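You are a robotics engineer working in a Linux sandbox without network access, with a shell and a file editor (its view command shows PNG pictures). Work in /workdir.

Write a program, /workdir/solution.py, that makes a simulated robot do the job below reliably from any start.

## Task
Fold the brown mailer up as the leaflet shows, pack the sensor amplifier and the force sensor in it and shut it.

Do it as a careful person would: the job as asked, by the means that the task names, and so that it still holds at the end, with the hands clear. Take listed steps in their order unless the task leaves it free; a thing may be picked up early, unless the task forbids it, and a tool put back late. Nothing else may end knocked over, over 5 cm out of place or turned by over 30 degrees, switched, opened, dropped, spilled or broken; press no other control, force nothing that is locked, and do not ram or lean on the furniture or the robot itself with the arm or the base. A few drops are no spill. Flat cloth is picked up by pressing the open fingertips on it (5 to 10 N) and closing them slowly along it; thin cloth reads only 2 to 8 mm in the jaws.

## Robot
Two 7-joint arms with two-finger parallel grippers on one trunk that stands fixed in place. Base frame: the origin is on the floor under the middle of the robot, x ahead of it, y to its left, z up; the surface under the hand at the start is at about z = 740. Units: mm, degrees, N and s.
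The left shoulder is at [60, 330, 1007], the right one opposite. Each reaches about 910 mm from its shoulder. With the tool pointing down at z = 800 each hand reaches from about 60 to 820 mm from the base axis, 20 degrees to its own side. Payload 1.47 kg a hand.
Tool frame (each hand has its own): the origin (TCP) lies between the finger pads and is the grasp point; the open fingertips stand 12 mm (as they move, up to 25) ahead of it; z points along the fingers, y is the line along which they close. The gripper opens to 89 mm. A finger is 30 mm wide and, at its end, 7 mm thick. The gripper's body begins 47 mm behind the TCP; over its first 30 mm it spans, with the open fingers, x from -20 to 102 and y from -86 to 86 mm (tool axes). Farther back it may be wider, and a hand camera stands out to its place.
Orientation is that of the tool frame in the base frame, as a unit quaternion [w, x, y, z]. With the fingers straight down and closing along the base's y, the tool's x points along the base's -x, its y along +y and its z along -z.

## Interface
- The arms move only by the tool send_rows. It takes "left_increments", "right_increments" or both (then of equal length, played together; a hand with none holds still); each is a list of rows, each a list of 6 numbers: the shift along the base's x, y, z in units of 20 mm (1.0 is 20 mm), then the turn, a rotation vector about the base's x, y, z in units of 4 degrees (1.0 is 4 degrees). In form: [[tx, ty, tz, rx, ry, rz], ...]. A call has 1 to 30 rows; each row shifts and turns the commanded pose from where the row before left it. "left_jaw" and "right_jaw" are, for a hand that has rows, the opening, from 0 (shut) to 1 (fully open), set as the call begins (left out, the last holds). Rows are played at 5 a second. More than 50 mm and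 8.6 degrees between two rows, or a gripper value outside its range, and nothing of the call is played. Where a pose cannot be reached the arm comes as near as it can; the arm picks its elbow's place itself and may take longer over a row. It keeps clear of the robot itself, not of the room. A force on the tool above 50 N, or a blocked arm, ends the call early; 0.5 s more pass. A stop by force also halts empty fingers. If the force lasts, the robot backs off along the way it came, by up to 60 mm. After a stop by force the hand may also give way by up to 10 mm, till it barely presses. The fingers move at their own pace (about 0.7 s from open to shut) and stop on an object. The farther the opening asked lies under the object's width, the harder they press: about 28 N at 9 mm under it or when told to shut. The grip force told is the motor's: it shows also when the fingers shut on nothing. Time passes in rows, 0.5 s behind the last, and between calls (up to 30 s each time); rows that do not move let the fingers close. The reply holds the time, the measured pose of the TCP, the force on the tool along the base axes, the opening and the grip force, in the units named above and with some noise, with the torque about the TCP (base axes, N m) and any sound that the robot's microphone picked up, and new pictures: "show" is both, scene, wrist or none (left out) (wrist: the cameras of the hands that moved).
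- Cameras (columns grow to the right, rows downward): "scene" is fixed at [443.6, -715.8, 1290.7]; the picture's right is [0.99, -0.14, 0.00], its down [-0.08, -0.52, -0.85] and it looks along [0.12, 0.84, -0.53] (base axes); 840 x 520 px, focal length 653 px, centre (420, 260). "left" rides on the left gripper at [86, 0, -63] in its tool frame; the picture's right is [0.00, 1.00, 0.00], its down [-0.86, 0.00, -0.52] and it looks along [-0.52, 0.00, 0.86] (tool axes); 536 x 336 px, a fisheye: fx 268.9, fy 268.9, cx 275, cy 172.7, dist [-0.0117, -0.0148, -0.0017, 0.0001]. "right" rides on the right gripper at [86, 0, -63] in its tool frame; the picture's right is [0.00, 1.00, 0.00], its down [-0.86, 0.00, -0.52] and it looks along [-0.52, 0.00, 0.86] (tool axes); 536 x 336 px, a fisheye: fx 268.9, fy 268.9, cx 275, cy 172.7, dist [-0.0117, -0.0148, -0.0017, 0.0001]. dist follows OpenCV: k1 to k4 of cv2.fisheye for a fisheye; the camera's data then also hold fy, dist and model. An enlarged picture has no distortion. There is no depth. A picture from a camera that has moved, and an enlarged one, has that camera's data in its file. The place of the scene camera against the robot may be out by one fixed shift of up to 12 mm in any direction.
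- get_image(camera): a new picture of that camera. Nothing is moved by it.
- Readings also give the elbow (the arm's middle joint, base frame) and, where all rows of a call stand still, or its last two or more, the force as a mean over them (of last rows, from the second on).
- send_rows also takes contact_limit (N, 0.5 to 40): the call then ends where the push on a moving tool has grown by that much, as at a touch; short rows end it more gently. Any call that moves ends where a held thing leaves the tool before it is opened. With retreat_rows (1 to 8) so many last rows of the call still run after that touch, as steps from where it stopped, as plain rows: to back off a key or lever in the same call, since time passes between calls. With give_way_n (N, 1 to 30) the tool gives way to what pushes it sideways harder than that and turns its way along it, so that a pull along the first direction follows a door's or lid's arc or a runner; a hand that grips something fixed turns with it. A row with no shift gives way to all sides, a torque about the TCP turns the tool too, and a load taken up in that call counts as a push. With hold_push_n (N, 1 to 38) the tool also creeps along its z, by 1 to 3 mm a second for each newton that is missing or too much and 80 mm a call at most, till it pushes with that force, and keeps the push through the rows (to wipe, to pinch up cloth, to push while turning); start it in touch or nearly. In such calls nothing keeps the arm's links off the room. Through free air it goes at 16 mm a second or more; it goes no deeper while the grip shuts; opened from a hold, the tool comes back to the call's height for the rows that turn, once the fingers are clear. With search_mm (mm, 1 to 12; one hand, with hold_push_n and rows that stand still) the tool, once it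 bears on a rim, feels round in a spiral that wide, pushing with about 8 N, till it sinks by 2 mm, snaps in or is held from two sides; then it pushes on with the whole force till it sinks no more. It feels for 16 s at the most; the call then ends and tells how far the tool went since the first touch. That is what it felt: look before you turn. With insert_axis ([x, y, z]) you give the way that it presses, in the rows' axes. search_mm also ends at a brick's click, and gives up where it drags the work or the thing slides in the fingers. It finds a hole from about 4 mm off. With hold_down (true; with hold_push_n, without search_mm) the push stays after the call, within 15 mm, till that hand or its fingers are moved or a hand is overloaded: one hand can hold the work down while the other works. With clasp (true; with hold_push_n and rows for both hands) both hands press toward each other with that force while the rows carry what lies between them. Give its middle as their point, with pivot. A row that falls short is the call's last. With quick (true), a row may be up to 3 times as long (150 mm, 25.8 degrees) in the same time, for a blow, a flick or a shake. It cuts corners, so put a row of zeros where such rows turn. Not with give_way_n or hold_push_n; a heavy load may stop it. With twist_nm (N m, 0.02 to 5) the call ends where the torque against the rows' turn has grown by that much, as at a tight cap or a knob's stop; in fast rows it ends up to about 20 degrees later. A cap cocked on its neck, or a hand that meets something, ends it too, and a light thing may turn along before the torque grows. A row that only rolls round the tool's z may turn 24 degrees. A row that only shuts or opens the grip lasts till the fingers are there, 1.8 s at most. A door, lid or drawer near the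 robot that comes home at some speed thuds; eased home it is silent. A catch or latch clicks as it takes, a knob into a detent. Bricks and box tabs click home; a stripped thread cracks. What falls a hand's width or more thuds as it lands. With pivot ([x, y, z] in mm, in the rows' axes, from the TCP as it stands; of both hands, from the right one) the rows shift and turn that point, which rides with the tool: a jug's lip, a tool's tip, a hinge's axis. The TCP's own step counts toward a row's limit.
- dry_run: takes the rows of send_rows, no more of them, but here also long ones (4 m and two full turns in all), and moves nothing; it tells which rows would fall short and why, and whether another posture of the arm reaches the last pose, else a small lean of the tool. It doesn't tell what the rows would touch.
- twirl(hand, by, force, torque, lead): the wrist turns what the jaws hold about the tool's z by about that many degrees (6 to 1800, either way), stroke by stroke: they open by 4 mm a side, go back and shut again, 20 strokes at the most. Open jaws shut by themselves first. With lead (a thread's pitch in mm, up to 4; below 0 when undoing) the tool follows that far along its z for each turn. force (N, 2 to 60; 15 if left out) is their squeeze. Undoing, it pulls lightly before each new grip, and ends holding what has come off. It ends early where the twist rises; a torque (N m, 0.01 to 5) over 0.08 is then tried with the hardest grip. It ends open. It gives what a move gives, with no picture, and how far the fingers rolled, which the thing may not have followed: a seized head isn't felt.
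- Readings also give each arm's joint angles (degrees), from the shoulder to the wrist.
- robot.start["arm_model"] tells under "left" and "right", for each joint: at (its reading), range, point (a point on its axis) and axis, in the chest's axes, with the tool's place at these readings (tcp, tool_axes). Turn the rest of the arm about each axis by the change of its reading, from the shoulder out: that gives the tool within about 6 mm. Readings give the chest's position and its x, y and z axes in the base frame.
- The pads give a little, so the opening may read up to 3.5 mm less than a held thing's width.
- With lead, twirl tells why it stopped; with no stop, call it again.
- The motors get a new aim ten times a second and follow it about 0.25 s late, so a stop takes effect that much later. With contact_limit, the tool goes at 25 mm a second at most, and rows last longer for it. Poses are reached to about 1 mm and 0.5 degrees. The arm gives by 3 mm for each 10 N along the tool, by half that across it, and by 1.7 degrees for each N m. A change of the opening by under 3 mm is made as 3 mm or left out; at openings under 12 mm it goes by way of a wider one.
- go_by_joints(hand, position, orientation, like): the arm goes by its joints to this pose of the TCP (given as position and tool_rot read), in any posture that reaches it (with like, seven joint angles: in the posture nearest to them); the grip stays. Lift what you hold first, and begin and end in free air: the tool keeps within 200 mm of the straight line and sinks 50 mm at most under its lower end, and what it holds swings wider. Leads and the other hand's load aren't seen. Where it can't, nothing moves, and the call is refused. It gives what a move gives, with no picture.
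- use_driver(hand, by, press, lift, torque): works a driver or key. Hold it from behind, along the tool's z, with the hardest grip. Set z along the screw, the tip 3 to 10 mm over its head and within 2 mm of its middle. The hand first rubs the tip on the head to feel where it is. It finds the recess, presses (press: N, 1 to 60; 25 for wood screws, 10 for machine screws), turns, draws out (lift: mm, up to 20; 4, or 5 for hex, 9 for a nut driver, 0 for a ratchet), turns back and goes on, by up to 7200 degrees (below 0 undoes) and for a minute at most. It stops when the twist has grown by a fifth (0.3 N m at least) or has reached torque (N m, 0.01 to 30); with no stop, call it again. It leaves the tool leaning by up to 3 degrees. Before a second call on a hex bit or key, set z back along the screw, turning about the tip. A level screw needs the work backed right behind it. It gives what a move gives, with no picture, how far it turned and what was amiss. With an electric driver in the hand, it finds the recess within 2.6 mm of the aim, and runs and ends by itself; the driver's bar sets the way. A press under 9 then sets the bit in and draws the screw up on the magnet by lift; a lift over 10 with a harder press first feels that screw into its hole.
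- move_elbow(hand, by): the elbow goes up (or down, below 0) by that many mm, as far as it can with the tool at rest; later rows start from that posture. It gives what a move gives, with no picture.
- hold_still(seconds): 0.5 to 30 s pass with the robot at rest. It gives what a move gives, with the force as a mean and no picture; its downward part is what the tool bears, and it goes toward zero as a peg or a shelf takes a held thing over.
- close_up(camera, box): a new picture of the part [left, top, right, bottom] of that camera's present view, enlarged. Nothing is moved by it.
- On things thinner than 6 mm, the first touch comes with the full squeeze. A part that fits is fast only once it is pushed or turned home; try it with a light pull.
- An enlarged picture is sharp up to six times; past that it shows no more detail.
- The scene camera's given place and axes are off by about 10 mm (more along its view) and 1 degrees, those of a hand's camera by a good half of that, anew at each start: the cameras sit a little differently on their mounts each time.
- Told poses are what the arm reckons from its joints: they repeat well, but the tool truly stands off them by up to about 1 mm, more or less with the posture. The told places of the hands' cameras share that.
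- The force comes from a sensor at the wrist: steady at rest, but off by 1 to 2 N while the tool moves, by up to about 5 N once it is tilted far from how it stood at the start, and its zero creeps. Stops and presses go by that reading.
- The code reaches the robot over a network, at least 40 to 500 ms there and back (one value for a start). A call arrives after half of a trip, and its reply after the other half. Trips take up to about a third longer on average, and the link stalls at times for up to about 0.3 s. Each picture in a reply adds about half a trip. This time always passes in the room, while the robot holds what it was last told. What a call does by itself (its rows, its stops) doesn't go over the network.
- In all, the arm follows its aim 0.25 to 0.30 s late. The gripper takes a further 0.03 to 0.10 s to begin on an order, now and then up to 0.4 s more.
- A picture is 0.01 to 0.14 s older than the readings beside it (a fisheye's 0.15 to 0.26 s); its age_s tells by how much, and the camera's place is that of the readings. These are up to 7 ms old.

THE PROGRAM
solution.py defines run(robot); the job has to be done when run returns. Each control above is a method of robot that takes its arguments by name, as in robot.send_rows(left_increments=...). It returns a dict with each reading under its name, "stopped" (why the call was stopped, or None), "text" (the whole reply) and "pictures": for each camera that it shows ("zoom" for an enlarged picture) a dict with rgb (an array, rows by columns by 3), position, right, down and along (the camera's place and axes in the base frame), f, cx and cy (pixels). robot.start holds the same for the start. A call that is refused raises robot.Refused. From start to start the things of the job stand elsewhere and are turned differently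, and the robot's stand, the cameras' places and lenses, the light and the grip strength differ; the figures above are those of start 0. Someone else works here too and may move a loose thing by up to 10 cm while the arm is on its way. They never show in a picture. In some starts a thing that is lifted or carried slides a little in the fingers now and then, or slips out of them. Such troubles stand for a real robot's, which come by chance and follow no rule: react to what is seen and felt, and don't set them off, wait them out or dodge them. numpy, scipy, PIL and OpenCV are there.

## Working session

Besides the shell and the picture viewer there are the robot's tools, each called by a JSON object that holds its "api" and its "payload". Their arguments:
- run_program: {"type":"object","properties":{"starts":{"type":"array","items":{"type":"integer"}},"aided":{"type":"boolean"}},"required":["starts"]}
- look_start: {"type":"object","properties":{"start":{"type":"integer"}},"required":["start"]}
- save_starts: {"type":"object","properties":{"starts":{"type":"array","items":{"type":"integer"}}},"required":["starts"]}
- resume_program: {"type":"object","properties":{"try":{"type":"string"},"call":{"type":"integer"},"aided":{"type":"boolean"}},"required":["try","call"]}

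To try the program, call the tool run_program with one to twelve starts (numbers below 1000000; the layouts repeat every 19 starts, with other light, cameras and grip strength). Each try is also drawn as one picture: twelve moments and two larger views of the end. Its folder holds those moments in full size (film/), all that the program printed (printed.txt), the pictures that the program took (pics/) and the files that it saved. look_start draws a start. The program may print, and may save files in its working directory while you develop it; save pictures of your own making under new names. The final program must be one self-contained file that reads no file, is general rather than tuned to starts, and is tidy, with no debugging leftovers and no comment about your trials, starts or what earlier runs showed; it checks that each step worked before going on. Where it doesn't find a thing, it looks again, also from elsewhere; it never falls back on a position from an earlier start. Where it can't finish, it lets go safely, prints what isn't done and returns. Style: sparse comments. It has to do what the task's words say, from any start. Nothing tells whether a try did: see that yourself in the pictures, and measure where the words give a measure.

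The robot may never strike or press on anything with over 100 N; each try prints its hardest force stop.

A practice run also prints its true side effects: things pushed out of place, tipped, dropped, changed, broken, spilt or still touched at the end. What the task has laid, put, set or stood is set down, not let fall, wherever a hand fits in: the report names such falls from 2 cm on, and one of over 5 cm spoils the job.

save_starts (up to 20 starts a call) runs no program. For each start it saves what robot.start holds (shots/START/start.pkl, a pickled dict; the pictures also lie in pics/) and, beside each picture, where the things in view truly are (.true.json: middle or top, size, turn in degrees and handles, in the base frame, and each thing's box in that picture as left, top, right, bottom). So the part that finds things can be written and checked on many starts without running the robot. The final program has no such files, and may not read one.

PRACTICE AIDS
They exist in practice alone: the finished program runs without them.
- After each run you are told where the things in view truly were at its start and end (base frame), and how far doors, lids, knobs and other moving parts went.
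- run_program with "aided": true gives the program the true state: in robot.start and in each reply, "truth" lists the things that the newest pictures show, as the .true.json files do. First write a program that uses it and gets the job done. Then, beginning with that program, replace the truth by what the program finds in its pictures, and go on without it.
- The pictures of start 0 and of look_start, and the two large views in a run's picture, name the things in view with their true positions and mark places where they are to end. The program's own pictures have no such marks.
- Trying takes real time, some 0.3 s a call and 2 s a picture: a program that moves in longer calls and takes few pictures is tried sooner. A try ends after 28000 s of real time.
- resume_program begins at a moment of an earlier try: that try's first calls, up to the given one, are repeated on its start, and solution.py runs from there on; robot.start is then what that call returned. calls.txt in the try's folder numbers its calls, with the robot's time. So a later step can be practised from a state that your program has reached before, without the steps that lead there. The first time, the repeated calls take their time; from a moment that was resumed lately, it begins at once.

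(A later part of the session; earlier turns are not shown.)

```bash
cd /workdir; ls; wc -l *.py; cat rp.sh
```

```text
core.py
dev.py
devx.py
e1.py
e10.py
e2.py
e3.py
e4.py
e5.py
e6.py
e7.py
e8.py
e9.py
fold.py
geo.py
gr.py
lid.py
mk.py
mock.py
model.py
mont.py
outl.py
pics
rect.py
rp.sh
runs
shots
solution.py
start0
t1.py
v
zm.py
  184 core.py
   91 dev.py
   90 devx.py
   27 e1.py
    8 e10.py
   20 e2.py
   22 e3.py
   11 e4.py
   22 e5.py
   28 e6.py
   23 e7.py
   19 e8.py
   13 e9.py
  244 fold.py
   17 geo.py
   21 gr.py
   55 lid.py
    9 mk.py
   29 mock.py
   60 model.py
   12 mont.py
   17 outl.py
   15 rect.py
  592 solution.py
   14 t1.py
    8 zm.py
 1651 total
cat core.py fold.py lid.py devx.py $1 > solution.py
```

```bash
cd /workdir; cat core.py
```

```text
"""Fold the brown mailer, pack the amplifier and the force sensor in it, and shut it."""
import cv2
import numpy as np
from scipy import ndimage
from scipy.optimize import least_squares
from scipy.spatial.transform import Rotation

LEFT, RIGHT = "left", "right"
SIDE = {LEFT: 1, RIGHT: -1}
OTHER = {LEFT: RIGHT, RIGHT: LEFT}
FINGERS_DOWN = np.diag([-1.0, 1.0, -1.0])
UP = np.array([0.0, 0.0, 1.0])
FULL = 89.0
PLATE = 6.5
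CARD = 1.9
TABLE = 740.0
POSTURE = [15, -10, -5, 120, 0, 70, -75]


class Unfinished(Exception):
    pass


def sin(deg):
    return np.sin(np.radians(deg))


def cos(deg):
    return np.cos(np.radians(deg))


def turn(vector_deg):
    return Rotation.from_rotvec(vector_deg, degrees=True).as_matrix()


def turn_between(a, b):
    return Rotation.from_matrix(b @ a.T).as_rotvec(degrees=True)


def about_z(deg):
    return turn([0, 0, deg])


def tip_ahead(width):
    """How far the fingertips stand ahead of the TCP at this opening."""
    return np.sqrt(55.0 ** 2 - (width / 2 - 9) ** 2) - 29.8


def tip_reach(rot, direction, width=0.0):
    """How far the fingertips stand out from their middle in that direction."""
    x, y, z = rot.T @ direction
    return 12 * abs(x) + (width / 2 + PLATE) * abs(y) + 4 * (np.hypot(x, z) - z)


def attitude(yaw, lean=0.0, toward=0.0):
    """Fingers down, rolled by yaw, the wrist leaning toward a compass direction."""
    return turn([-lean * sin(toward), lean * cos(toward), 0]) @ about_z(yaw) @ FINGERS_DOWN


def split_attitude(hand, rot):
    """Yaw (within the wrist's range), lean and its direction; the inverse of attitude."""
    up = -rot[:, 2]
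    lean, toward = np.degrees(np.arccos(np.clip(up[2], -1, 1))), np.degrees(np.arctan2(up[1], up[0]))
    flat = rot.T @ attitude(0, lean, toward)
    yaw = np.degrees(np.arctan2(flat[1, 0], flat[0, 0]))
    return SIDE[hand] * ((SIDE[hand] * yaw + 70) % 360 - 70), lean, toward


def blend(hand, a, b, t):
    (ya, la, ta), (yb, lb, tb) = split_attitude(hand, a[1]), split_attitude(hand, b[1])
    lean = (1 - t) * la * np.array([cos(ta), sin(ta)]) + t * lb * np.array([cos(tb), sin(tb)])
    rot = attitude(ya + t * (yb - ya), np.hypot(*lean), np.degrees(np.arctan2(lean[1], lean[0])))
    tip = (1 - t) * (a[0] + 24 * a[1][:, 2]) + t * (b[0] + 24 * b[1][:, 2])
    return tip - 24 * rot[:, 2], rot


def increments(poses):
    return np.array([np.r_[(b[0] - a[0]) / 20, turn_between(a[1], b[1]) / 4] for a, b in zip(poses, poses[1:])])


class Arms:
    """Turns poses (TCP position, rotation matrix) into rows and keeps track of the commanded poses."""

    def __init__(self, robot):
        self.robot = robot
        self.reading = dict(robot.start)
        self.aim = {hand: self.pose(hand) for hand in SIDE}

    def pose(self, hand):
        w, x, y, z = self.reading[hand + "_tool_rot"]
        return np.array(self.reading[hand + "_position"], float), Rotation.from_quat([x, y, z, w]).as_matrix()

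    def force(self, hand):
        return np.array(self.reading[hand + "_ft_force"], float)

    def width(self, hand):
        return self.reading[hand + "_gripper_width"]

    def shifted(self, hand, by):
        return self.aim[hand][0] + by, self.aim[hand][1]

    def subdivide(self, paths, step):
        poses = {hand: [self.aim[hand]] for hand in paths}
        for i in range(max(map(len, paths.values()))):
            ends = {hand: (poses[hand][-1], path[min(i, len(path) - 1)]) for hand, path in paths.items()}
            count = 1
            while True:
                legs = {hand: [a] + [blend(hand, a, b, k / count) for k in range(1, count)] + [b] for hand, (a, b) in ends.items()}
                rows = np.vstack([increments(leg) for leg in legs.values()])
                size = (np.linalg.norm(rows.reshape(-1, 2, 3), axis=2) / [step / 20, 2.1]).max()
                if size <= 1.001:
                    break
                count = max(count + 1, int(count * size))
            for hand, leg in legs.items():
                poses[hand] += leg[1:]
        return {hand: path[1:] for hand, path in poses.items()}

    def move(self, paths, jaws=None, step=40.0, **options):
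        """Plays the paths of one or both hands together; tells whether they ran to their end."""
        jaws = jaws or {}
        paths = {hand: path if isinstance(path, list) else [path] for hand, path in paths.items()}
        for hand in jaws:
            paths.setdefault(hand, [self.aim[hand]])
        options.update({hand + "_jaw": min(1.0, width / FULL) for hand, width in jaws.items()})
        restarts = 0
        while any(paths.values()):
            paths = self.subdivide(paths, step)
            batch = {hand: path[:30] for hand, path in paths.items()}
            rows = {hand + "_increments": increments([self.aim[hand]] + part).tolist() for hand, part in batch.items()}
            self.reading.update(self.robot.send_rows(**rows, **options))
            stopped = self.reading["stopped"]
            if stopped:
                self.aim.update({hand: self.pose(hand) for hand in batch})
                # Open fingers that were merely pushed apart also count as having let something go.
                if "left the tool" not in stopped or restarts == 2:
                    return False
                restarts += 1
                misses = sum(np.linalg.norm([pose[0] - self.aim[hand][0] for pose in part], axis=1) for hand, part in batch.items())
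                paths = {hand: path[int(np.argmin(misses)):] for hand, path in paths.items()}
            elif all([self.settle(hand, part[-1], "hold_push_n" in options) for hand, part in batch.items()]):
                paths = {hand: path[30:] for hand, path in paths.items()}
            else:
                return False
        return True

    def settle(self, hand, goal, pushing):
        position, rot = self.pose(hand)
        miss, twist = position - goal[0], turn_between(goal[1], rot)
        if pushing:
            self.aim[hand] = position - self.force(hand) * [0.15, 0.15, 0.3], goal[1]
        elif np.linalg.norm(miss) > 6 or np.linalg.norm(twist) > 4:
            self.aim[hand] = position, rot
            return False
        elif np.linalg.norm(self.force(hand)) < 1.5:
            self.aim[hand] = goal[0] + 0.5 * miss, turn(0.5 * twist) @ goal[1]
        else:
            self.aim[hand] = goal
        return True

    def go_by_joints(self, hand, pose):
        """Goes there in the usual posture, whichever way the wrist was wound."""
        x, y, z, w = Rotation.from_matrix(pose[1]).as_quat()
        self.reading.update(self.robot.go_by_joints(hand=hand, position=list(pose[0]), orientation=[w, x, y, z], like=POSTURE))
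        self.aim[hand] = self.pose(hand)

    def wait(self, seconds):
        self.reading.update(self.robot.hold_still(seconds=seconds))

    def grip(self, hand, width):
        self.move({}, {hand: width})

    def press(self, hand, force, path=None, along=(0, 0, -1), rows=5, **options):
        path = path or [self.aim[hand]] * rows
        return self.move({hand: path}, hold_push_n=force, insert_axis=[float(x) for x in along], **options)

    def let_up(self, hand):
        """Ends a press. Its aim lies some way under the surface, so the hand rises straight."""
        self.move({hand: self.shifted(hand, 26 * UP)}, step=20)
        self.aim[hand] = self.pose(hand)

    def back_off(self, hand, by):
        return self.move({hand: self.shifted(hand, -by * self.aim[hand][1][:, 2])})
```

```bash
cd /workdir; cat fold.py
```

```text
FRONT, BACK, WALL = -46.0, 46.2, 57.3
EAR, SIDE_HINGE, OUTER, TOP = 78.3, 80.6, 58.2, 4.8


class Box:
    """The mailer's frame: u toward the lid, v to the left, z up from the table.

    Points and attitudes are given as for the left hand and are mirrored for the right one.
    """

    def __init__(self):
        self.place = np.zeros(3)

    def to_base(self, point):
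        return about_z(self.place[2]) @ np.array(point, float) + [self.place[0], self.place[1], TABLE]

    def from_base(self, point):
        return about_z(-self.place[2]) @ (np.array(point, float) - [self.place[0], self.place[1], TABLE])

    def direction(self, hand, vector):
        return about_z(self.place[2]) @ np.multiply(vector, [1, SIDE[hand], 1])

    def pose(self, hand, point, rot, width=0.0, finger=0):
        """Puts the middle of the fingertips at the point, or with finger=+-1 the end of that pad."""
        position = np.array(point, float) - rot @ [0, finger * width / 2, tip_ahead(width)]
        mirror = np.diag([1.0, SIDE[hand], 1.0])
        return self.to_base(mirror @ position), about_z(self.place[2]) @ mirror @ rot @ mirror

    def touch(self, hand, point, normal, rot, width=0.0):
        """Puts the fingertips against the face that has this point and normal."""
        normal = np.array(normal, float)
        return self.pose(hand, point + normal * tip_reach(rot, -normal, width), rot, width)


def raised(pose, by):
    return pose[0] + by * UP, pose[1]


def front_point(angle, radius, v, out=0.0):
    return np.array([FRONT - radius * cos(angle) - out * sin(angle), v, CARD / 2 + radius * sin(angle) - out * cos(angle)])


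class Work:
    def __init__(self, arms, box):
        self.arms, self.box = arms, box

    def travel(self, goals, jaws=None, height=150):
        """Up to a clear height, across, and down to the goals."""
        paths = {}
        for hand, (position, rot) in goals.items():
            start, start_rot = self.arms.aim[hand]
            level = max(TABLE + height, position[2])
            paths[hand] = [(np.r_[start[:2], max(level, start[2])], start_rot), (np.r_[position[:2], level], rot), (position, rot)]
        return self.arms.move(paths, jaws)

    def unwind(self):
        for hand in sorted(SIDE, key=lambda hand: SIDE[hand] * self.arms.aim[hand][0][1]):
            self.arms.go_by_joints(hand, (np.array([440, 270 * SIDE[hand], 1000.0]), attitude(90 * SIDE[hand])))

    def park_pose(self, hand):
        return self.box.pose(hand, (-10, 240, 150), attitude(90, 20, 90))

    def hold(self, hand, u, v, rot, force=20, height=150, z=CARD):
        goal = self.box.touch(hand, (u, v, z), UP, rot)
        self.travel({hand: raised(goal, 14)}, {hand: 0}, height)
        self.arms.move({hand: raised(goal, 3)}, step=10)
        self.arms.press(hand, force, rows=4)
        # The arm gives sideways as it presses; take that pull off the card.
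        eased = self.arms.shifted(hand, self.arms.force(hand) * [0.3, 0.3, 0])
        self.arms.press(hand, force, [eased] * 3, hold_down=True)

    def pinch_pose(self, hand, v=40, lean=0.0, width=0.0, radius=30):
        return self.box.pose(hand, front_point(90, radius, v), attitude(90, lean, 90), width)

    def raise_front(self, hand, v=40, width=40):
        """Catches the flat front wall by its edge, swings it upright and pinches it."""
        arms, box = self.arms, self.box

        def catch(height, first, angles, then=()):
            start = box.pose(hand, (FRONT - WALL - 4, v, height), attitude(90, 3, 180), width, 1)
            self.travel({hand: raised(start, 6)}, {hand: width}, 20)
            arms.move({hand: start}, step=3)
            arms.press(hand, 5, along=inward, rows=8)
            arc = [(WALL * (cos(first) - cos(angle)) + min(1.3, 0.07 * (angle - first)), WALL * (sin(angle) - sin(first))) for angle in angles]
            arms.move({hand: [arms.shifted(hand, along * inward + up * UP) for along, up in arc + list(then)]})
            arms.wait(1.5)
            DEV.show('up'); DEV.look('up', (-50, 0, 30))
            return arms.force(hand) @ inward < -0.9

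        inward = box.direction(hand, [1, 0, 0])
        for height in (0.5, 0.2, 0.8, 0.0, 0.5, -0.4, 1.1, 0.3):
            caught = catch(height, 0, (11, 23))
            arms.move({hand: arms.shifted(hand, -12 * inward)})
            if caught and catch(height + 0.3, 5, (16, 28, 40, 52, 64, 76), [(50, 42)]):
                break
        else:
            raise Unfinished("the front wall would not come up")
        arms.move({hand: box.pose(hand, front_point(85, 32, v, 1), attitude(90), 26, 1)}, {hand: 26})
        arms.move({hand: self.pinch_pose(hand, v)}, {hand: 14})
        arms.grip(hand, 0)
        arms.let_up(OTHER[hand])
        arms.move({OTHER[hand]: [box.pose(OTHER[hand], (40, 90, 50), attitude(180, 30, 60)), self.park_pose(OTHER[hand])]})
        DEV.show('pinch'); DEV.look('pinch', (-50, 0, 30))

    def carry(self, hand, place, v=40):
        self.arms.move({hand: raised(self.pinch_pose(hand, v), 2)})
        self.box.place = np.array(place, float)
        self.arms.move({hand: [raised(self.pinch_pose(hand, v), 2), self.pinch_pose(hand, v)]}, step=20)

    def swing(self, hand, angle, v=40):
        """Creases the back wall by swinging the base up over it while the lid is held down."""
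        arms, other = self.arms, OTHER[hand]

        def pose(a):
            lean = np.interp(a, [0, 90, 145], [0, 10, 20])
            span = BACK - FRONT - np.interp(a, [30, 70], [0, 0.7])
            hinge = np.array([BACK - span * cos(a), v, CARD / 2 + span * sin(a)])
            return self.box.pose(hand, hinge + 30 * np.array([sin(lean), 0, cos(lean)]), attitude(90, lean, 0))

        self.hold(other, 172, 100, attitude(90, 42, 85), height=60)
        DEV.show('hold')
        arms.move({hand: [pose(a) for a in np.linspace(8, angle, 16)]})
        arms.wait(10)
        DEV.show('swing'); DEV.look('swing', (90, 0, 40), fit=False)
        arms.move({hand: [pose(a) for a in np.linspace(angle, 90, 7)[1:]]})
        arms.let_up(other)
        arms.back_off(other, 90)
        arms.move({hand: [pose(a) for a in np.linspace(80, 0, 9)]})
        DEV.show('down'); DEV.look('down', (0, 0, 50))

    def crease_front(self, hand, angle):
        arms, box, other = self.arms, self.box, OTHER[hand]

        def pose(a, v, radius=47):
            return box.pose(hand, front_point(a, radius, v, 1), attitude(90, np.interp(a, [90, 130], [0, 14]), 180), 20, 1)

        self.hold(other, 15, 125, attitude(90, 45, 90), 25, height=60)
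        arms.move({hand: pose(90, 40, 30)}, {hand: 20})
        arms.move({hand: [pose(88, 40, 45), pose(88, -20, 45)] + [pose(a, -20) for a in np.linspace(100, angle, 6)]}, step=15)
        arms.wait(10)
        DEV.show('front'); DEV.look('front', (0, 0, 30))
        arms.move({hand: [pose(a, -20) for a in np.linspace(angle, 75, 8)[1:]]}, step=15)
        DEV.look('front rest', (0, 0, 30))
        arms.move({hand: self.side_pinch(hand)}, step=15)
        arms.grip(hand, 0)
        arms.let_up(other)

    def side_pinch(self, hand):
        return self.pinch_pose(hand, 38, 34, radius=36)

    def unpinch(self, hand):
        self.arms.grip(hand, 22)
        self.arms.move({hand: [raised(self.arms.aim[hand], 45), self.box.pose(hand, (-46, 160, 110), attitude(90, 30, 90))]})

    def swap_pinch(self, hand):
        """Hands the front wall over to this hand."""
        self.unpinch(OTHER[hand])
        self.travel({hand: raised(self.side_pinch(hand), 45)}, {hand: 30}, 100)
        self.arms.move({hand: self.side_pinch(hand)}, step=20)
        self.arms.grip(hand, 0)

    def fold_ear(self, hand, end, angle):
        """Over-folds the front (end=-1) or the back (end=1) ear so that it stays along the side."""

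        def pose(a, gap=0.0):
            along, normal = np.array([-end * sin(a), cos(a), 0]), np.array([end * cos(a), sin(a), 0])
            radius = np.interp(a, [0, 30, 60, 90, 145], [33, 31, 27, 30, 34])
            rot = about_z(end * np.interp(a, [0, 45, 145], [-15, 0, 6])) @ attitude(0, 56, 90)
            hinge = np.array([FRONT if end < 0 else BACK + np.interp(a, [90, 145], [1.5, 4]), EAR, np.interp(a, [60, 100], [14, 18])])
            return self.box.touch(hand, hinge + radius * along + (CARD / 2 + gap) * normal, normal, rot)

        self.travel({hand: self.box.pose(hand, (end * 78, 140, 24), about_z(-15 * end) @ attitude(0, 56, 90))}, {hand: 0}, 24)
        self.arms.move({hand: [pose(0, 12)] + [pose(a) for a in np.linspace(0, angle, 11)]})
        self.arms.wait(3)
        DEV.show('ear'); DEV.look('ear', (0, 60 * SIDE[hand], 30), 120, fit=False)
        self.arms.move({hand: [pose(a) for a in np.linspace(angle, 70, 5)[1:]] + [self.box.pose(hand, (end * 10, 140, 24), attitude(0, 56, 90))]})

    def roll_side(self, hand):
        """Raises the side wall, rolls its inner half over the ears and presses the tab into its slot."""
        arms, box, other = self.arms, self.box, OTHER[hand]
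        steep = attitude(0, 48, 90)

        def chain(outer, inner, radius=36):
            top = np.array([0, SIDE_HINGE + OUTER * cos(outer) + TOP * cos((outer + inner) / 2), OUTER * sin(outer) + TOP * sin((outer + inner) / 2)])
            return top + radius * np.array([0, cos(inner), sin(inner)]), np.array([0, sin(inner), -cos(inner)])

        def fork(point, lean, width, finger=-1):
            return box.pose(hand, point, turn([0, -10, 0]) @ attitude(0, lean, 90), width, finger)

        upright = self.side_pinch(other)
        pivot, tilt = box.to_base([0, -SIDE[hand] * SIDE_HINGE, 0]), turn(box.direction(hand, [12 * SIDE[hand], 0, 0]))
        self.travel({hand: box.pose(hand, (0, 225, 12), steep)}, {hand: 0}, 60)
        arms.move({other: (pivot + tilt @ (upright[0] - pivot), tilt @ upright[1])}, step=15)
        arms.move({hand: box.pose(hand, (0, 180, 12), steep)}, step=20)
        arms.move({other: upright}, step=15)
        arms.move({hand: [box.touch(hand, *chain(outer, 1.8 * outer), steep) for outer in (20, 30, 40, 50)]})
        DEV.show('half'); DEV.look('half', (0, 100 * SIDE[hand], 50), fit=False)

        def lead(outer, inner, lean, width):
            point, normal = chain(outer, inner)
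            return fork(point + normal + [0, PLATE * abs(normal[1]), 0], lean, width)

        arms.move({hand: lead(50, 90, 45, 28)}, {hand: 28})
        arms.move({hand: lead(50, 90, 45, 56)}, {hand: 56})
        arms.move({hand: [lead(62, 112, 42, 56), lead(74, 135, 38, 56), lead(84, 158, 32, 56), fork((0, 38, 61), 25, 56)]}, step=20)
        DEV.show('over'); DEV.look('over', (0, 70 * SIDE[hand], 50), 120, fit=False)
        for v, z, lean, width in ((37, 46, 16, 51), (42, 30, 8, 43), (50, 18, 2, 33), (58, 13, 0, 24)):
            arms.move({hand: fork((0, v, z), lean, width)}, {hand: width}, step=10)
        arms.move({hand: fork((0, 77.5, 14), 0, 6, 0)}, {hand: 0})
        arms.wait(0.5)
        arms.press(hand, 36, rows=12)
        DEV.show('shut')
        arms.press(hand, 3)
        arms.grip(hand, 20)
        arms.move({hand: fork((-3, 78.2, 68), 0, 20, 0)})
        arms.move({hand: fork((-3, 79.5, 66), 0, 0, 0)}, {hand: 0})
        arms.press(hand, 25, rows=6)
        DEV.show('strip')
        arms.let_up(hand)
        arms.move({hand: box.pose(hand, (-30, 130, 100), attitude(30, 15, 135))})
        DEV.look('open', (0, 70 * SIDE[hand], 40), 120, fit=False)

    def transfer(self, hand, spot, goal, size, floor):
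        """Picks up the thing at spot (x, y, direction of its long axis) and sets it down at goal."""
        arms = self.arms

        def pose(place, height, width):
            rot = about_z(place[2]) @ attitude(0, 12, 180)
            return np.array([place[0], place[1], TABLE + height]) - (tip_ahead(width) - 4) * rot[:, 2], rot

        self.travel({hand: pose(spot, 45, size)}, {hand: size + 24}, 130)
        arms.move({hand: pose(spot, 12, size)}, step=15)
        arms.grip(hand, 0)
        DEV.show('grasp')
        arms.move({hand: [pose(spot, 90, size), pose((*self.box.to_base([0, 200 * SIDE[hand], 0])[:2], goal[2]), 90, size), pose(goal, 90, size)]})
        DEV.show('above')
        arms.move({hand: pose(goal, floor + 17, size)}, step=15)
        arms.move({hand: pose(goal, floor + 9, size)}, step=4, contact_limit=4)
        DEV.show('set')
        arms.grip(hand, size + 5)
        arms.move({hand: raised(arms.aim[hand], 80)}, step=20)
        DEV.look('packed')
```

```bash
cd /workdir; cat lid.py; cat devx.py; cat e6.py; cat e8.py; cat e10.py
```

```text
LID, WING, TUCK = 89.8, 72.4, 52.0


def lid_frame(back, lid=0.0):
    """The lid's hinge point, and its axes: the outer normal, v, and along the lid."""
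    return np.array([BACK + 58 * cos(back), 0, CARD / 2 + 58 * sin(back)]), turn([0, 90 - back - lid, 0])


class Lid:
    def __init__(self, work):
        self.work, self.arms, self.box = work, work.arms, work.box
        self.back, self.lid = 82, 0

    def pose(self, hand, along, v, inside, rot, width=0.0, finger=0):
        origin, axes = lid_frame(self.back, self.lid)
        return self.box.pose(hand, origin + axes @ [-inside, v, along], axes @ rot, width, finger)

    def pinch_wing(self, hand):
        rot = attitude(90, 70, 90)
        self.work.travel({hand: self.pose(hand, 75, 140, -10, rot, 70)}, {hand: 70})
        self.arms.move({hand: self.pose(hand, 50, 62, -10, rot, 70)})
        self.arms.move({hand: self.pose(hand, 50, 62, 0, rot)}, {hand: 0})
        self.arms.wait(0.5)

    def fold_wing(self, hand, angle, approach=True):
        arms, rot = self.arms, attitude(90, 65, 90)
        reach = tip_reach(rot, [0, -1, 0], 0) - 0 * PLATE

        def pose(out, inside, width=50):
            return self.pose(hand, 54, WING + out + reach, inside, rot, width, 1)

        if approach:
            self.work.travel({hand: pose(70, -40)}, {hand: 50}, 120)
        arms.move({hand: [pose(70, -40)] + [pose(*p) for p in ((25, -35), (25, -14), (27, 7), (19, 24), (1, 30), (-16, 30), (-26, 27))]}, {hand: 50}, step=20)
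        DEV.show('w'); DEV.look('w', (50, 0, 100), fit=False)
        inside = 26 * np.tan(np.radians(180 - angle)) + 1.1
        arms.move({hand: pose(-26, inside, inside + 1)}, {hand: inside + 1})
        arms.wait(5)
        DEV.show('wing'); DEV.look('wing', (50, 0, 100), fit=False)
        arms.move({hand: pose(-24, 32)}, {hand: 50})
        arms.move({hand: [pose(-5, 32), pose(70, 32)]}, step=20)
        DEV.look('wing rest', (50, 0, 100), fit=False)

    def fold_tuck(self, hand, v=30):
        rot = attitude(90, 15, 90)

        def pose(out, inside, width=50):
            return self.pose(hand, LID + out + 3, v, inside, rot, width, 1)

        self.arms.move({hand: [self.pose(hand, LID + 10, 140, 0, rot, 50, 1), self.pose(hand, LID + 28, 120, -35, rot, 50, 1)]}, {hand: 50})
        self.arms.move({hand: [pose(*p) for p in ((28, -35), (28, -14), (29, 7), (20, 25), (1, 33), (-12, 34))]}, step=20)
        self.arms.move({hand: pose(-12, 34, 35)}, {hand: 35})
        DEV.show('tuck'); DEV.look('tuck', (50, 0, 100), fit=False)



np.set_printoptions(precision=1, suppress=True, linewidth=200)
from scipy.spatial import cKDTree
def short(n):
    return n[13:].replace('left ', 'L').replace('right ', 'R').replace(' wall', '').replace('wall ', '').replace('front ear', 'fe').replace('back ear', 'be').replace('lid wing', 'wing').replace(' flap', '')
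FIX={'front wall':(-46,0),'back wall':(46.2,0),'left outer wall':(0,80.7),'right outer wall':(0,-80.7)}
def hand_points(w):
    t=tip_ahead(w);B=[((-20,20),(-50,50),(-80,-47)),((-37,37),(-50,50),(-165,-80)),((-57,-30),(-16,16),(-122,-77)),((79,105),(-13,13),(-93,-67)),((-42,42),(-42,42),(-290,-165))]
    for s in (1,-1):
        for x,a,b,d0,d1 in ((14,0,6.5,0,39),(9,0,12.5,7,42),(14,0,18,42,55),(14,10,50,60,72)):
            B.append(((-x,x),sorted((s*(w/2+a),s*(w/2+b))),(t-d1,t-d0)))
    return np.vstack([np.stack(np.meshgrid(*[np.linspace(a,b,2+int((b-a)/14)) for a,b in box]),-1).reshape(-1,3) for box in B])
class Dev:
    def __init__(s, robot, arms, box):
        s.r=robot; s.a=arms; s.box=box; s.cam=None; s.T={}; s.gap=999; s.slack=999; s.near=999; s.quiet=False; s.strict=True
        for t in robot.start.get('truth') or []: s.T[t['name']]=t
        if 'brown mailer' in s.T: s.fit(list(s.T.values()))
        om=arms.move
        def move(paths,jaws=None,**k):
            s.check(paths,jaws or {})
            ok=om(paths,jaws,**k)
            if not ok and (s.strict or arms.reading['stopped']): print('   !! move', list(paths), (arms.reading['stopped'] or 'astray')[:140], [(arms.pose(h)[0]-(p[-1] if isinstance(p,list) else p)[0]) for h,p in paths.items()], arms.reading['text'].split('chest axes')[-1].split('\n')[1:3] if not arms.reading['stopped'] else '')
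            s.sounds()
            if not ok and s.strict and 'contact_limit' not in k:
                print([arms.reading[h+'_joint angles'] for h in paths]);s.look('failed');raise Unfinished('move')
            return ok
        arms.move=move
        ol=arms.let_up
        def let_up(h):
            st=s.strict;s.strict=False;ol(h);s.strict=st
        arms.let_up=let_up
    def sounds(s):
        extra=[l[:140] for l in s.a.reading['text'].split('\n') if l and not l.startswith(('left_','right_','clock','chest','left joints','right joints'))]
        if extra: print('   ',extra)
    def check(s,paths,jaws):
        if not paths: return
        P=s.a.subdivide({h:p if isinstance(p,list) else [p] for h,p in paths.items()},40)
        H={h:hand_points(jaws.get(h,s.a.width(h))) for h in SIDE}
        for i in range(len(list(P.values())[0])):
            q={h:P[h][i] if h in P else s.a.aim[h] for h in SIDE}
            if np.linalg.norm(q[LEFT][0]-q[RIGHT][0])<330:
                W={h:H[h]@q[h][1].T+q[h][0] for h in SIDE}
                s.gap=min(s.gap,cKDTree(W[LEFT]).query(W[RIGHT],distance_upper_bound=100)[0].min())
            for h in P:
                z=q[h][1][:,2];d=q[h][0]-247*z-[60,330*SIDE[h],1007];al=d@z
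                s.slack=min(s.slack,640-np.hypot(al,np.sqrt(d@d-al*al)-76));s.near=min(s.near,d[0]+60)
    def fit(s,T):
        A=[];B=[];m=None
        for t in T:
            if t['name']=='brown mailer': m=t;A.append((0,0));B.append(t['centre'][:2])
            n=t['name'][13:]
            if n in FIX: A.append(FIX[n]);B.append(t['pivot'][:2])
        if m is None: return
        A=np.array(A,float);B=np.array(B,float);a=(m['yaw']+180)%180-90
        if len(A)>2:
            x=A-A.mean(0);y=B-B.mean(0)
            a2=np.degrees(np.arctan2((x[:,0]*y[:,1]-x[:,1]*y[:,0]).sum(),(x*y).sum()))
            a=np.clip((a+a2)/2,a-.5,a+.5)
        o=(B-A@about_z(a)[:2,:2].T).mean(0)
        s.box.place=np.array([o[0],o[1],a])
    def look(s,tag='',p=(0,0,30),r=170,fit=True):
        if s.quiet: return
        if s.cam is None: s.cam=(s.r.start.get('pictures') or {}).get('scene') or s.r.get_image(camera='scene')['pictures']['scene']
        c=s.cam
        d=s.box.to_base(p)-c['position'];z=d@c['along']
        x=c['cx']+c['f']*(d@c['right'])/z;y=c['cy']+c['f']*(d@c['down'])/z;k=c['f']*r/z
        rep=s.r.close_up(camera='scene',box=[int(b) for b in (max(0,x-k),max(0,y-k*.62),min(840,x+k),min(520,y+k*.62))])
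        s.tell(tag,rep,fit)
    def cam_look(s,tag,h,fit=False):
        if not s.quiet: s.tell(tag,s.r.get_image(camera=h),fit)
    def tell(s,tag,rep,fit):
        T=rep.get('truth') or []
        for t in T: s.T[t['name']]=t
        old=s.box.place.copy();s.fit(T);new=s.box.place.copy()
        if not fit: s.box.place=old
        tilt=[t['tilt'] for t in T if t['name']=='brown mailer']
        print(tag,'|',' '.join('%s %.0f'%(short(t['name']),t['now']) for t in sorted(T,key=lambda t:short(t['name'])) if 'now' in t and abs(t['now'])>1.5),'| d',new-old,'tilt %s'%tilt[0] if tilt and tilt[0] else '')
    def ang(s,n):
        return s.T['brown mailer '+n]['now']
    def show(s,tag='',hands=(LEFT,RIGHT)):
        o=[]
        for h in hands:
            p,R=s.a.pose(h);w=s.a.width(h)
            o.append('%s %s F%s w%.0f'%(h[0].upper(),s.box.from_base(p+tip_ahead(w)*R[:,2]),about_z(-s.box.place[2])@s.a.force(h),w))
        print(tag,*o,'gap %.0f slack %.0f near %.0f'%(s.gap,s.slack,s.near));s.gap=s.slack=s.near=999
def run(robot):
    global DEV
    a=Arms(robot);box=Box();w=Work(a,box);DEV=d=Dev(robot,a,box)
    try: main(robot,a,box,w,d)
    except Unfinished as e: print('UNFINISHED',e)
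def main(robot,a,box,w,d):
    w.unwind()
    w.travel({RIGHT:w.park_pose(RIGHT),LEFT:w.park_pose(LEFT)})
    w.hold(LEFT,25,-25,attitude(180,35,30),28,height=60)
    d.show('hold');d.look('hold')
    w.raise_front(RIGHT)
    w.carry(RIGHT,(470,-50,0))
    d.look('carried')
    w.swing(RIGHT,144)
    w.crease_front(RIGHT,145)
    d.show('re');d.look('repinched')
    w.fold_ear(LEFT,1,146)
    w.fold_ear(LEFT,-1,146)
    w.swap_pinch(LEFT)
    d.show('swap');d.look('swap')
    w.fold_ear(RIGHT,1,146)
    w.fold_ear(RIGHT,-1,146)
    w.roll_side(RIGHT)

    w.swap_pinch(RIGHT)
    w.roll_side(LEFT)
    w.unpinch(RIGHT);w.travel({RIGHT:w.park_pose(RIGHT)});d.look('walls')
    t=d.T['sensor amplifier']
    w.transfer(LEFT,(*t['centre'][:2],(t['yaw']+30)%180-30),(*box.to_base((5,31,0))[:2],0),42,CARD)
    w.travel({LEFT:w.park_pose(LEFT)})
    t=d.T['force sensor']
    w.transfer(RIGHT,(*t['centre'][:2],0),(*box.to_base((2,-28,0))[:2],0),50,CARD)
    w.travel({RIGHT:w.park_pose(RIGHT)});d.look('end')
def main(robot,a,box,w,d):
    box.place=np.array([470,-50,0.]);hand=RIGHT;v=40
    def pose(a):
        lean = np.interp(a, [0, 90, 145], [0, 10, 20])
        span = BACK - FRONT - np.interp(a, [30, 70], [0, 0.7])
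        hinge = np.array([BACK - span * cos(a), v, CARD / 2 + span * sin(a)])
        return box.pose(hand, hinge + 30 * np.array([sin(lean), 0, cos(lean)]), attitude(90, lean, 0))
    a.move({hand: [pose(x) for x in np.linspace(8, 140, 16)]})
    d.strict=False
    for x in (142,144,146,148,150):
        a.move({hand:pose(x)});a.wait(0.5);d.show('%d'%x,[hand]);d.look('swing',(90,0,40),fit=False);print(a.reading['right_ft_torque'])
    a.wait(30);d.look('swing',(90,0,40),fit=False)
    a.move({hand: [pose(x) for x in np.linspace(150, 90, 7)[1:]]})
    a.let_up(LEFT);a.back_off(LEFT,90)
    a.move({hand: [pose(x) for x in np.linspace(80, 0, 9)]})
    d.look('down',(0,0,50))
    rot=attitude(0,56,90)
    P=lambda u,v:box.pose(LEFT,(u,v,95),rot)
    a.move({LEFT:[P(130,160),P(120,85),P(58,85)]});a.wait(1);d.look('push',(0,0,50));a.move({LEFT:P(120,85)},step=15);d.look('rest',(0,0,50));a.wait(10);d.look('rest',(0,0,50))
def main(robot,a,box,w,d):
    box.place=np.array([468.3,-51.5,-1.]);d.look('go')
    L=Lid(w)
    L.pinch_wing(RIGHT);d.show('pinch');d.look('pinch',(50,0,100),fit=False)
    L.fold_wing(LEFT,150)
    L.fold_tuck(LEFT)
    a.grip(RIGHT,50);a.back_off(RIGHT,85);d.look('released',(50,0,100),fit=False)
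    L.fold_wing(RIGHT,150,False)
```

```bash
cd /workdir; cat model.py; cat mock.py; cat mk.py; cat zm.py; cat outl.py; ls start0 start0/pics; cat start0/pics/000_left.json
```

```text
import numpy as np,cv2
from scipy.spatial import cKDTree
from scipy.spatial.transform import Rotation as Ro
src=open('core.py').read()+open('fold.py').read()+open('lid.py').read()+open('devx.py').read()
exec(src)
EARP=[(48.2,78.3),(48.2,116.2),(51.4,120),(85.8,120),(100.8,95),(101.8,78.3)]
WINGP=[(106.3,72.4),(107,80),(109.5,89),(114.5,97.3),(120.7,105),(130.6,113),(143,121),(170.7,121),(188,72.4)]
def rect(a,b,c,d): return [(a,c),(b,c),(b,d),(a,d)]
P={'base':(None,None,None,rect(-46,46.2,-80.6,80.6)),
 'front':('base',(-46,0),(0,1),rect(-103.3,-46,-78.3,78.3)),
 'back':('base',(46.2,0),(0,-1),rect(46.2,104.2,-78.3,78.3)),
 'lid':('back',(104.2,0),(0,-1),rect(104.2,194,-72.4,72.4)),
 'tuck':('lid',(194,0),(0,-1),[(194,-68.3),(224,-68.3),(239,-61),(246,-45),(246,45),(239,61),(224,68.3),(194,68.3)])}
for n,s in(('L',1),('R',-1)):
    m=lambda p:[(u,s*v) for u,v in p]
    P[n+'fe']=('front',(0,s*78.3),(s,0),m([(-u,v) for u,v in EARP]))
    P[n+'be']=('back',(0,s*78.3),(s,0),m(EARP))
    P[n+'wing']=('lid',(0,s*72.4),(s,0),m(WINGP))
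    P[n+'outer']=('base',(0,s*80.6),(s,0),m(rect(-46.5,46.5,80.6,138.8)))
    P[n+'top']=(n+'outer',(0,s*138.8),(s,0),m(rect(-43.5,43.5,138.8,143.6)))
    P[n+'inner']=(n+'top',(0,s*143.6),(s,0),m([(-43.3,143.6),(43.3,143.6),(40.5,200.4),(-40.5,200.4)]))
def frame(n,A):
    par,p,ax,_=P[n]
    if par is None: T=np.eye(4);T[2,3]=.95;return T
    R=turn(np.array([*ax,0.])*A.get(n,0));p=np.array([*p,0.]);T=np.eye(4);T[:3,:3]=R;T[:3,3]=p-R@p
    return frame(par,A)@T
def sample(poly,st=2.):
    poly=np.array(poly,float);lo,hi=poly.min(0),poly.max(0)
    g=np.stack(np.meshgrid(np.arange(lo[0],hi[0],st),np.arange(lo[1],hi[1],st)),-1).reshape(-1,2)
    g=g[[cv2.pointPolygonTest(poly.astype('f4'),tuple(map(float,q)),False)>=0 for q in g]]
    e=np.vstack([np.linspace(a,b,2+int(np.linalg.norm(a-b)/1)) for a,b in zip(poly,np.roll(poly,1,0))])
    g=np.vstack([g,e]);return np.c_[g,0*g[:,0]]
S={n:sample(P[n][3]) for n in P}
def cloud(n,A):
    T=frame(n,A);return S[n]@T[:3,:3].T+T[:3,3]
def pt(n,A,u,v,z=0):
    T=frame(n,A);return T[:3,:3]@[u,v,z]+T[:3,3]
def hand_boxes(w):
    t=tip_ahead(w);B={'body0':((-20,20),(-50,50),(-80,-47)),'body':((-37,37),(-50,50),(-165,-80)),'backbox':((-57,-30),(-16,16),(-122,-77)),'cam':((79,105),(-13,13),(-93,-67)),'stalk':((37,85),(-5,5),(-125,-75)),'wrist':((-42,42),(-42,42),(-290,-165))}
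    for s in (1,-1):
        for nm,(x,a,b,d0,d1) in zip(('plate','ridge','link','knuckle'),((15,0,6.5,0,39),(9,0,12.5,7,42),(14,0,18,42,55),(14,10,50,60,72))):
            B[nm+'+-'[s<0]]=((-x,x),sorted((s*(w/2+a),s*(w/2+b))),(t-d1,t-d0))
    return B
BOX=Box()
def dist(pose,w,A,names,skip=()):
    """signed distance of panels' surfaces to the hand's boxes"""
    o={}
    for n in names:
        q=(cloud(n,A)+[0,0,TABLE]-pose[0])@pose[1];best=(999,'')
        for k,b in hand_boxes(w).items():
            if k in skip: continue
            b=np.array(b,float);d=np.abs(q-b.mean(1))-np.ptp(b,axis=1)/2
            s=(np.linalg.norm(np.maximum(d,0),axis=1)+np.minimum(d.max(1),0)).min()-.95
            best=min(best,(round(s,1),k))
        o[n]=best
    return o
def low(pose,w):
    return round((hand_points(w)@pose[1].T+pose[0])[:,2].min()-TABLE,1)
def rep(tag,pose,w,A,names,skip=()):
    print(tag,' '.join('%s %.0f(%s)'%(n,*v) for n,v in dist(pose,w,A,names,skip).items()),'low',low(pose,w))
import sys,pickle,json,numpy as np,importlib.util
from scipy.spatial.transform import Rotation as Ro
class Mock:
    class Refused(Exception): pass
    def __init__(s,i):
        s.start=pickle.load(open(f'shots/{i}/start.pkl','rb'))
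        s.start['truth']=[t for c in ['left','right','scene'] for t in json.load(open(f'shots/{i}/pics/000_{c}.true.json'))['things']]
        s.s={k:v for k,v in s.start.items() if k not in('truth','pictures')};s.s['text']='';s.s['right_ft_force']=s.s['left_ft_force']=[-1,0,0];s.n=0;s.rows=0
    def send_rows(s,**k):
        s.n+=1
        for h in('left','right'):
            if h+'_increments' not in k: continue
            R=np.array(k[h+'_increments']);assert 1<=len(R)<=30
            assert np.linalg.norm(R[:,:3],axis=1).max()<=2.5 and np.linalg.norm(R[:,3:],axis=1).max()<=2.15
            w,x,y,z=s.s[h+'_tool_rot'];r=Ro.from_quat([x,y,z,w])
            for q in R: r=Ro.from_rotvec(q[3:]*4,degrees=True)*r
            x,y,z,w=r.as_quat();s.s[h+'_tool_rot']=[w,x,y,z];s.s[h+'_position']=list(np.array(s.s[h+'_position'])+R[:,:3].sum(0)*20)
            if h+'_jaw' in k: s.s[h+'_gripper_width']=89*k[h+'_jaw']
        s.rows+=len(R)
        return dict(s.s)
    def go_by_joints(s,hand,position,orientation,like=None):
        s.s[hand+'_position']=position;s.s[hand+'_tool_rot']=orientation;return dict(s.s)
    def hold_still(s,seconds): return dict(s.s)
    def close_up(s,**k): return dict(s.s)
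    def get_image(s,**k): return dict(s.s,pictures=s.start['pictures'])
if __name__=='__main__':
    sp=importlib.util.spec_from_file_location('sol','solution.py');m=importlib.util.module_from_spec(sp);sp.loader.exec_module(m)
    m.Dev.tell=lambda *a:None;m.Dev.ang=lambda *a:0.
    r=Mock(int(sys.argv[1]));m.run(r);print(r.n,'calls',r.rows,'rows')
import sys,mock,importlib.util,numpy as np
sp=importlib.util.spec_from_file_location('sol','solution.py');m=importlib.util.module_from_spec(sp);sp.loader.exec_module(m)
m.Dev.tell=lambda *a:None
r=mock.Mock(11)
from scipy.spatial.transform import Rotation as Ro
b=m.Box();b.place=np.array([470,-50,0.])
for h in m.SIDE:
    p,R=m.Work(None,b).park_pose(h);x,y,z,w=Ro.from_matrix(R).as_quat();r.s[h+'_position']=r.start[h+'_position']=list(p);r.s[h+'_tool_rot']=r.start[h+'_tool_rot']=[w,x,y,z]
m.run(r)
import sys,glob
from mont import *
d=sorted(glob.glob('runs/*'))[-1] if len(sys.argv)<2 or sys.argv[1]=='-' else glob.glob('runs/%03d*'%int(sys.argv[1]))[0]
f=[x for x in sorted(glob.glob(d+'/pics/*.png')) if '/000_' not in x]
if len(sys.argv)>4: f=eval('f[%s]'%sys.argv[4]) if ':' in sys.argv[4] else [f[int(i)] for i in sys.argv[4].split(',')]
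cols=int(sys.argv[2]) if len(sys.argv)>2 else 3
sc=float(sys.argv[3]) if len(sys.argv)>3 else 0.6
mont(f,cols,'v/a.png',sc,[x.split('/')[-1][:-4] for x in f]);print(d,len(f))
import json,numpy as np,cv2
def rectify(name,U,V,z=741.9,place=(491,-58,-1.0)):
    c={k:np.array(v) for k,v in json.load(open(name+'.json')).items()};im=cv2.imread(name+'.png')
    a=np.radians(place[2]);X=place[0]+U*np.cos(a)-V*np.sin(a);Y=place[1]+U*np.sin(a)+V*np.cos(a)
    d=np.stack([X,Y,0*X+z],-1)-c['position'];zz=d@c['along']
    return cv2.remap(im,(c['cx']+c['f']*(d@c['right'])/zz).astype('f4'),(c['cy']+c['f']*(d@c['down'])/zz).astype('f4'),cv2.INTER_CUBIC)
S=4
U,V=np.meshgrid(np.arange(-115,260,1/S),np.arange(215,-20,-1/S))
ims=[rectify('runs/015_start11/pics/%s'%n,U,V) for n in('007_zoom','011_zoom')]
im=np.where((U>80)[...,None],ims[0],ims[1]).copy()
im=cv2.convertScaleAbs(im,alpha=1.2)
for g in range(-100,260,20):
    x=(g+115)*S
    for h in range(-20,215,20): cv2.circle(im,(x,(215-h)*S),1,(255,0,0),-1)
    cv2.putText(im,str(g),(x-10,12),0,.4,(0,0,255))
for h in range(0,215,20): cv2.putText(im,str(h),(0,(215-h)*S+4),0,.4,(0,0,255))
cv2.imwrite('v/a.png',im)
start0:
pics

start0/pics:
000_left.json
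000_left.png
000_right.json
000_right.png
000_scene.json
000_scene.png
{"position": [343.1, 173.3, 1093.0], "right": [0.0005, 1.0, -0.0011], "down": [0.8555, 0.0002, 0.518], "along": [0.518, -0.0011, -0.8555], "f": 268.9, "cx": 275.0, "cy": 172.7, "fy": 268.9, "dist": [-0.0117, -0.0148, -0.0017, 0.0001], "model": "fisheye", "age_s": 0.193}
```

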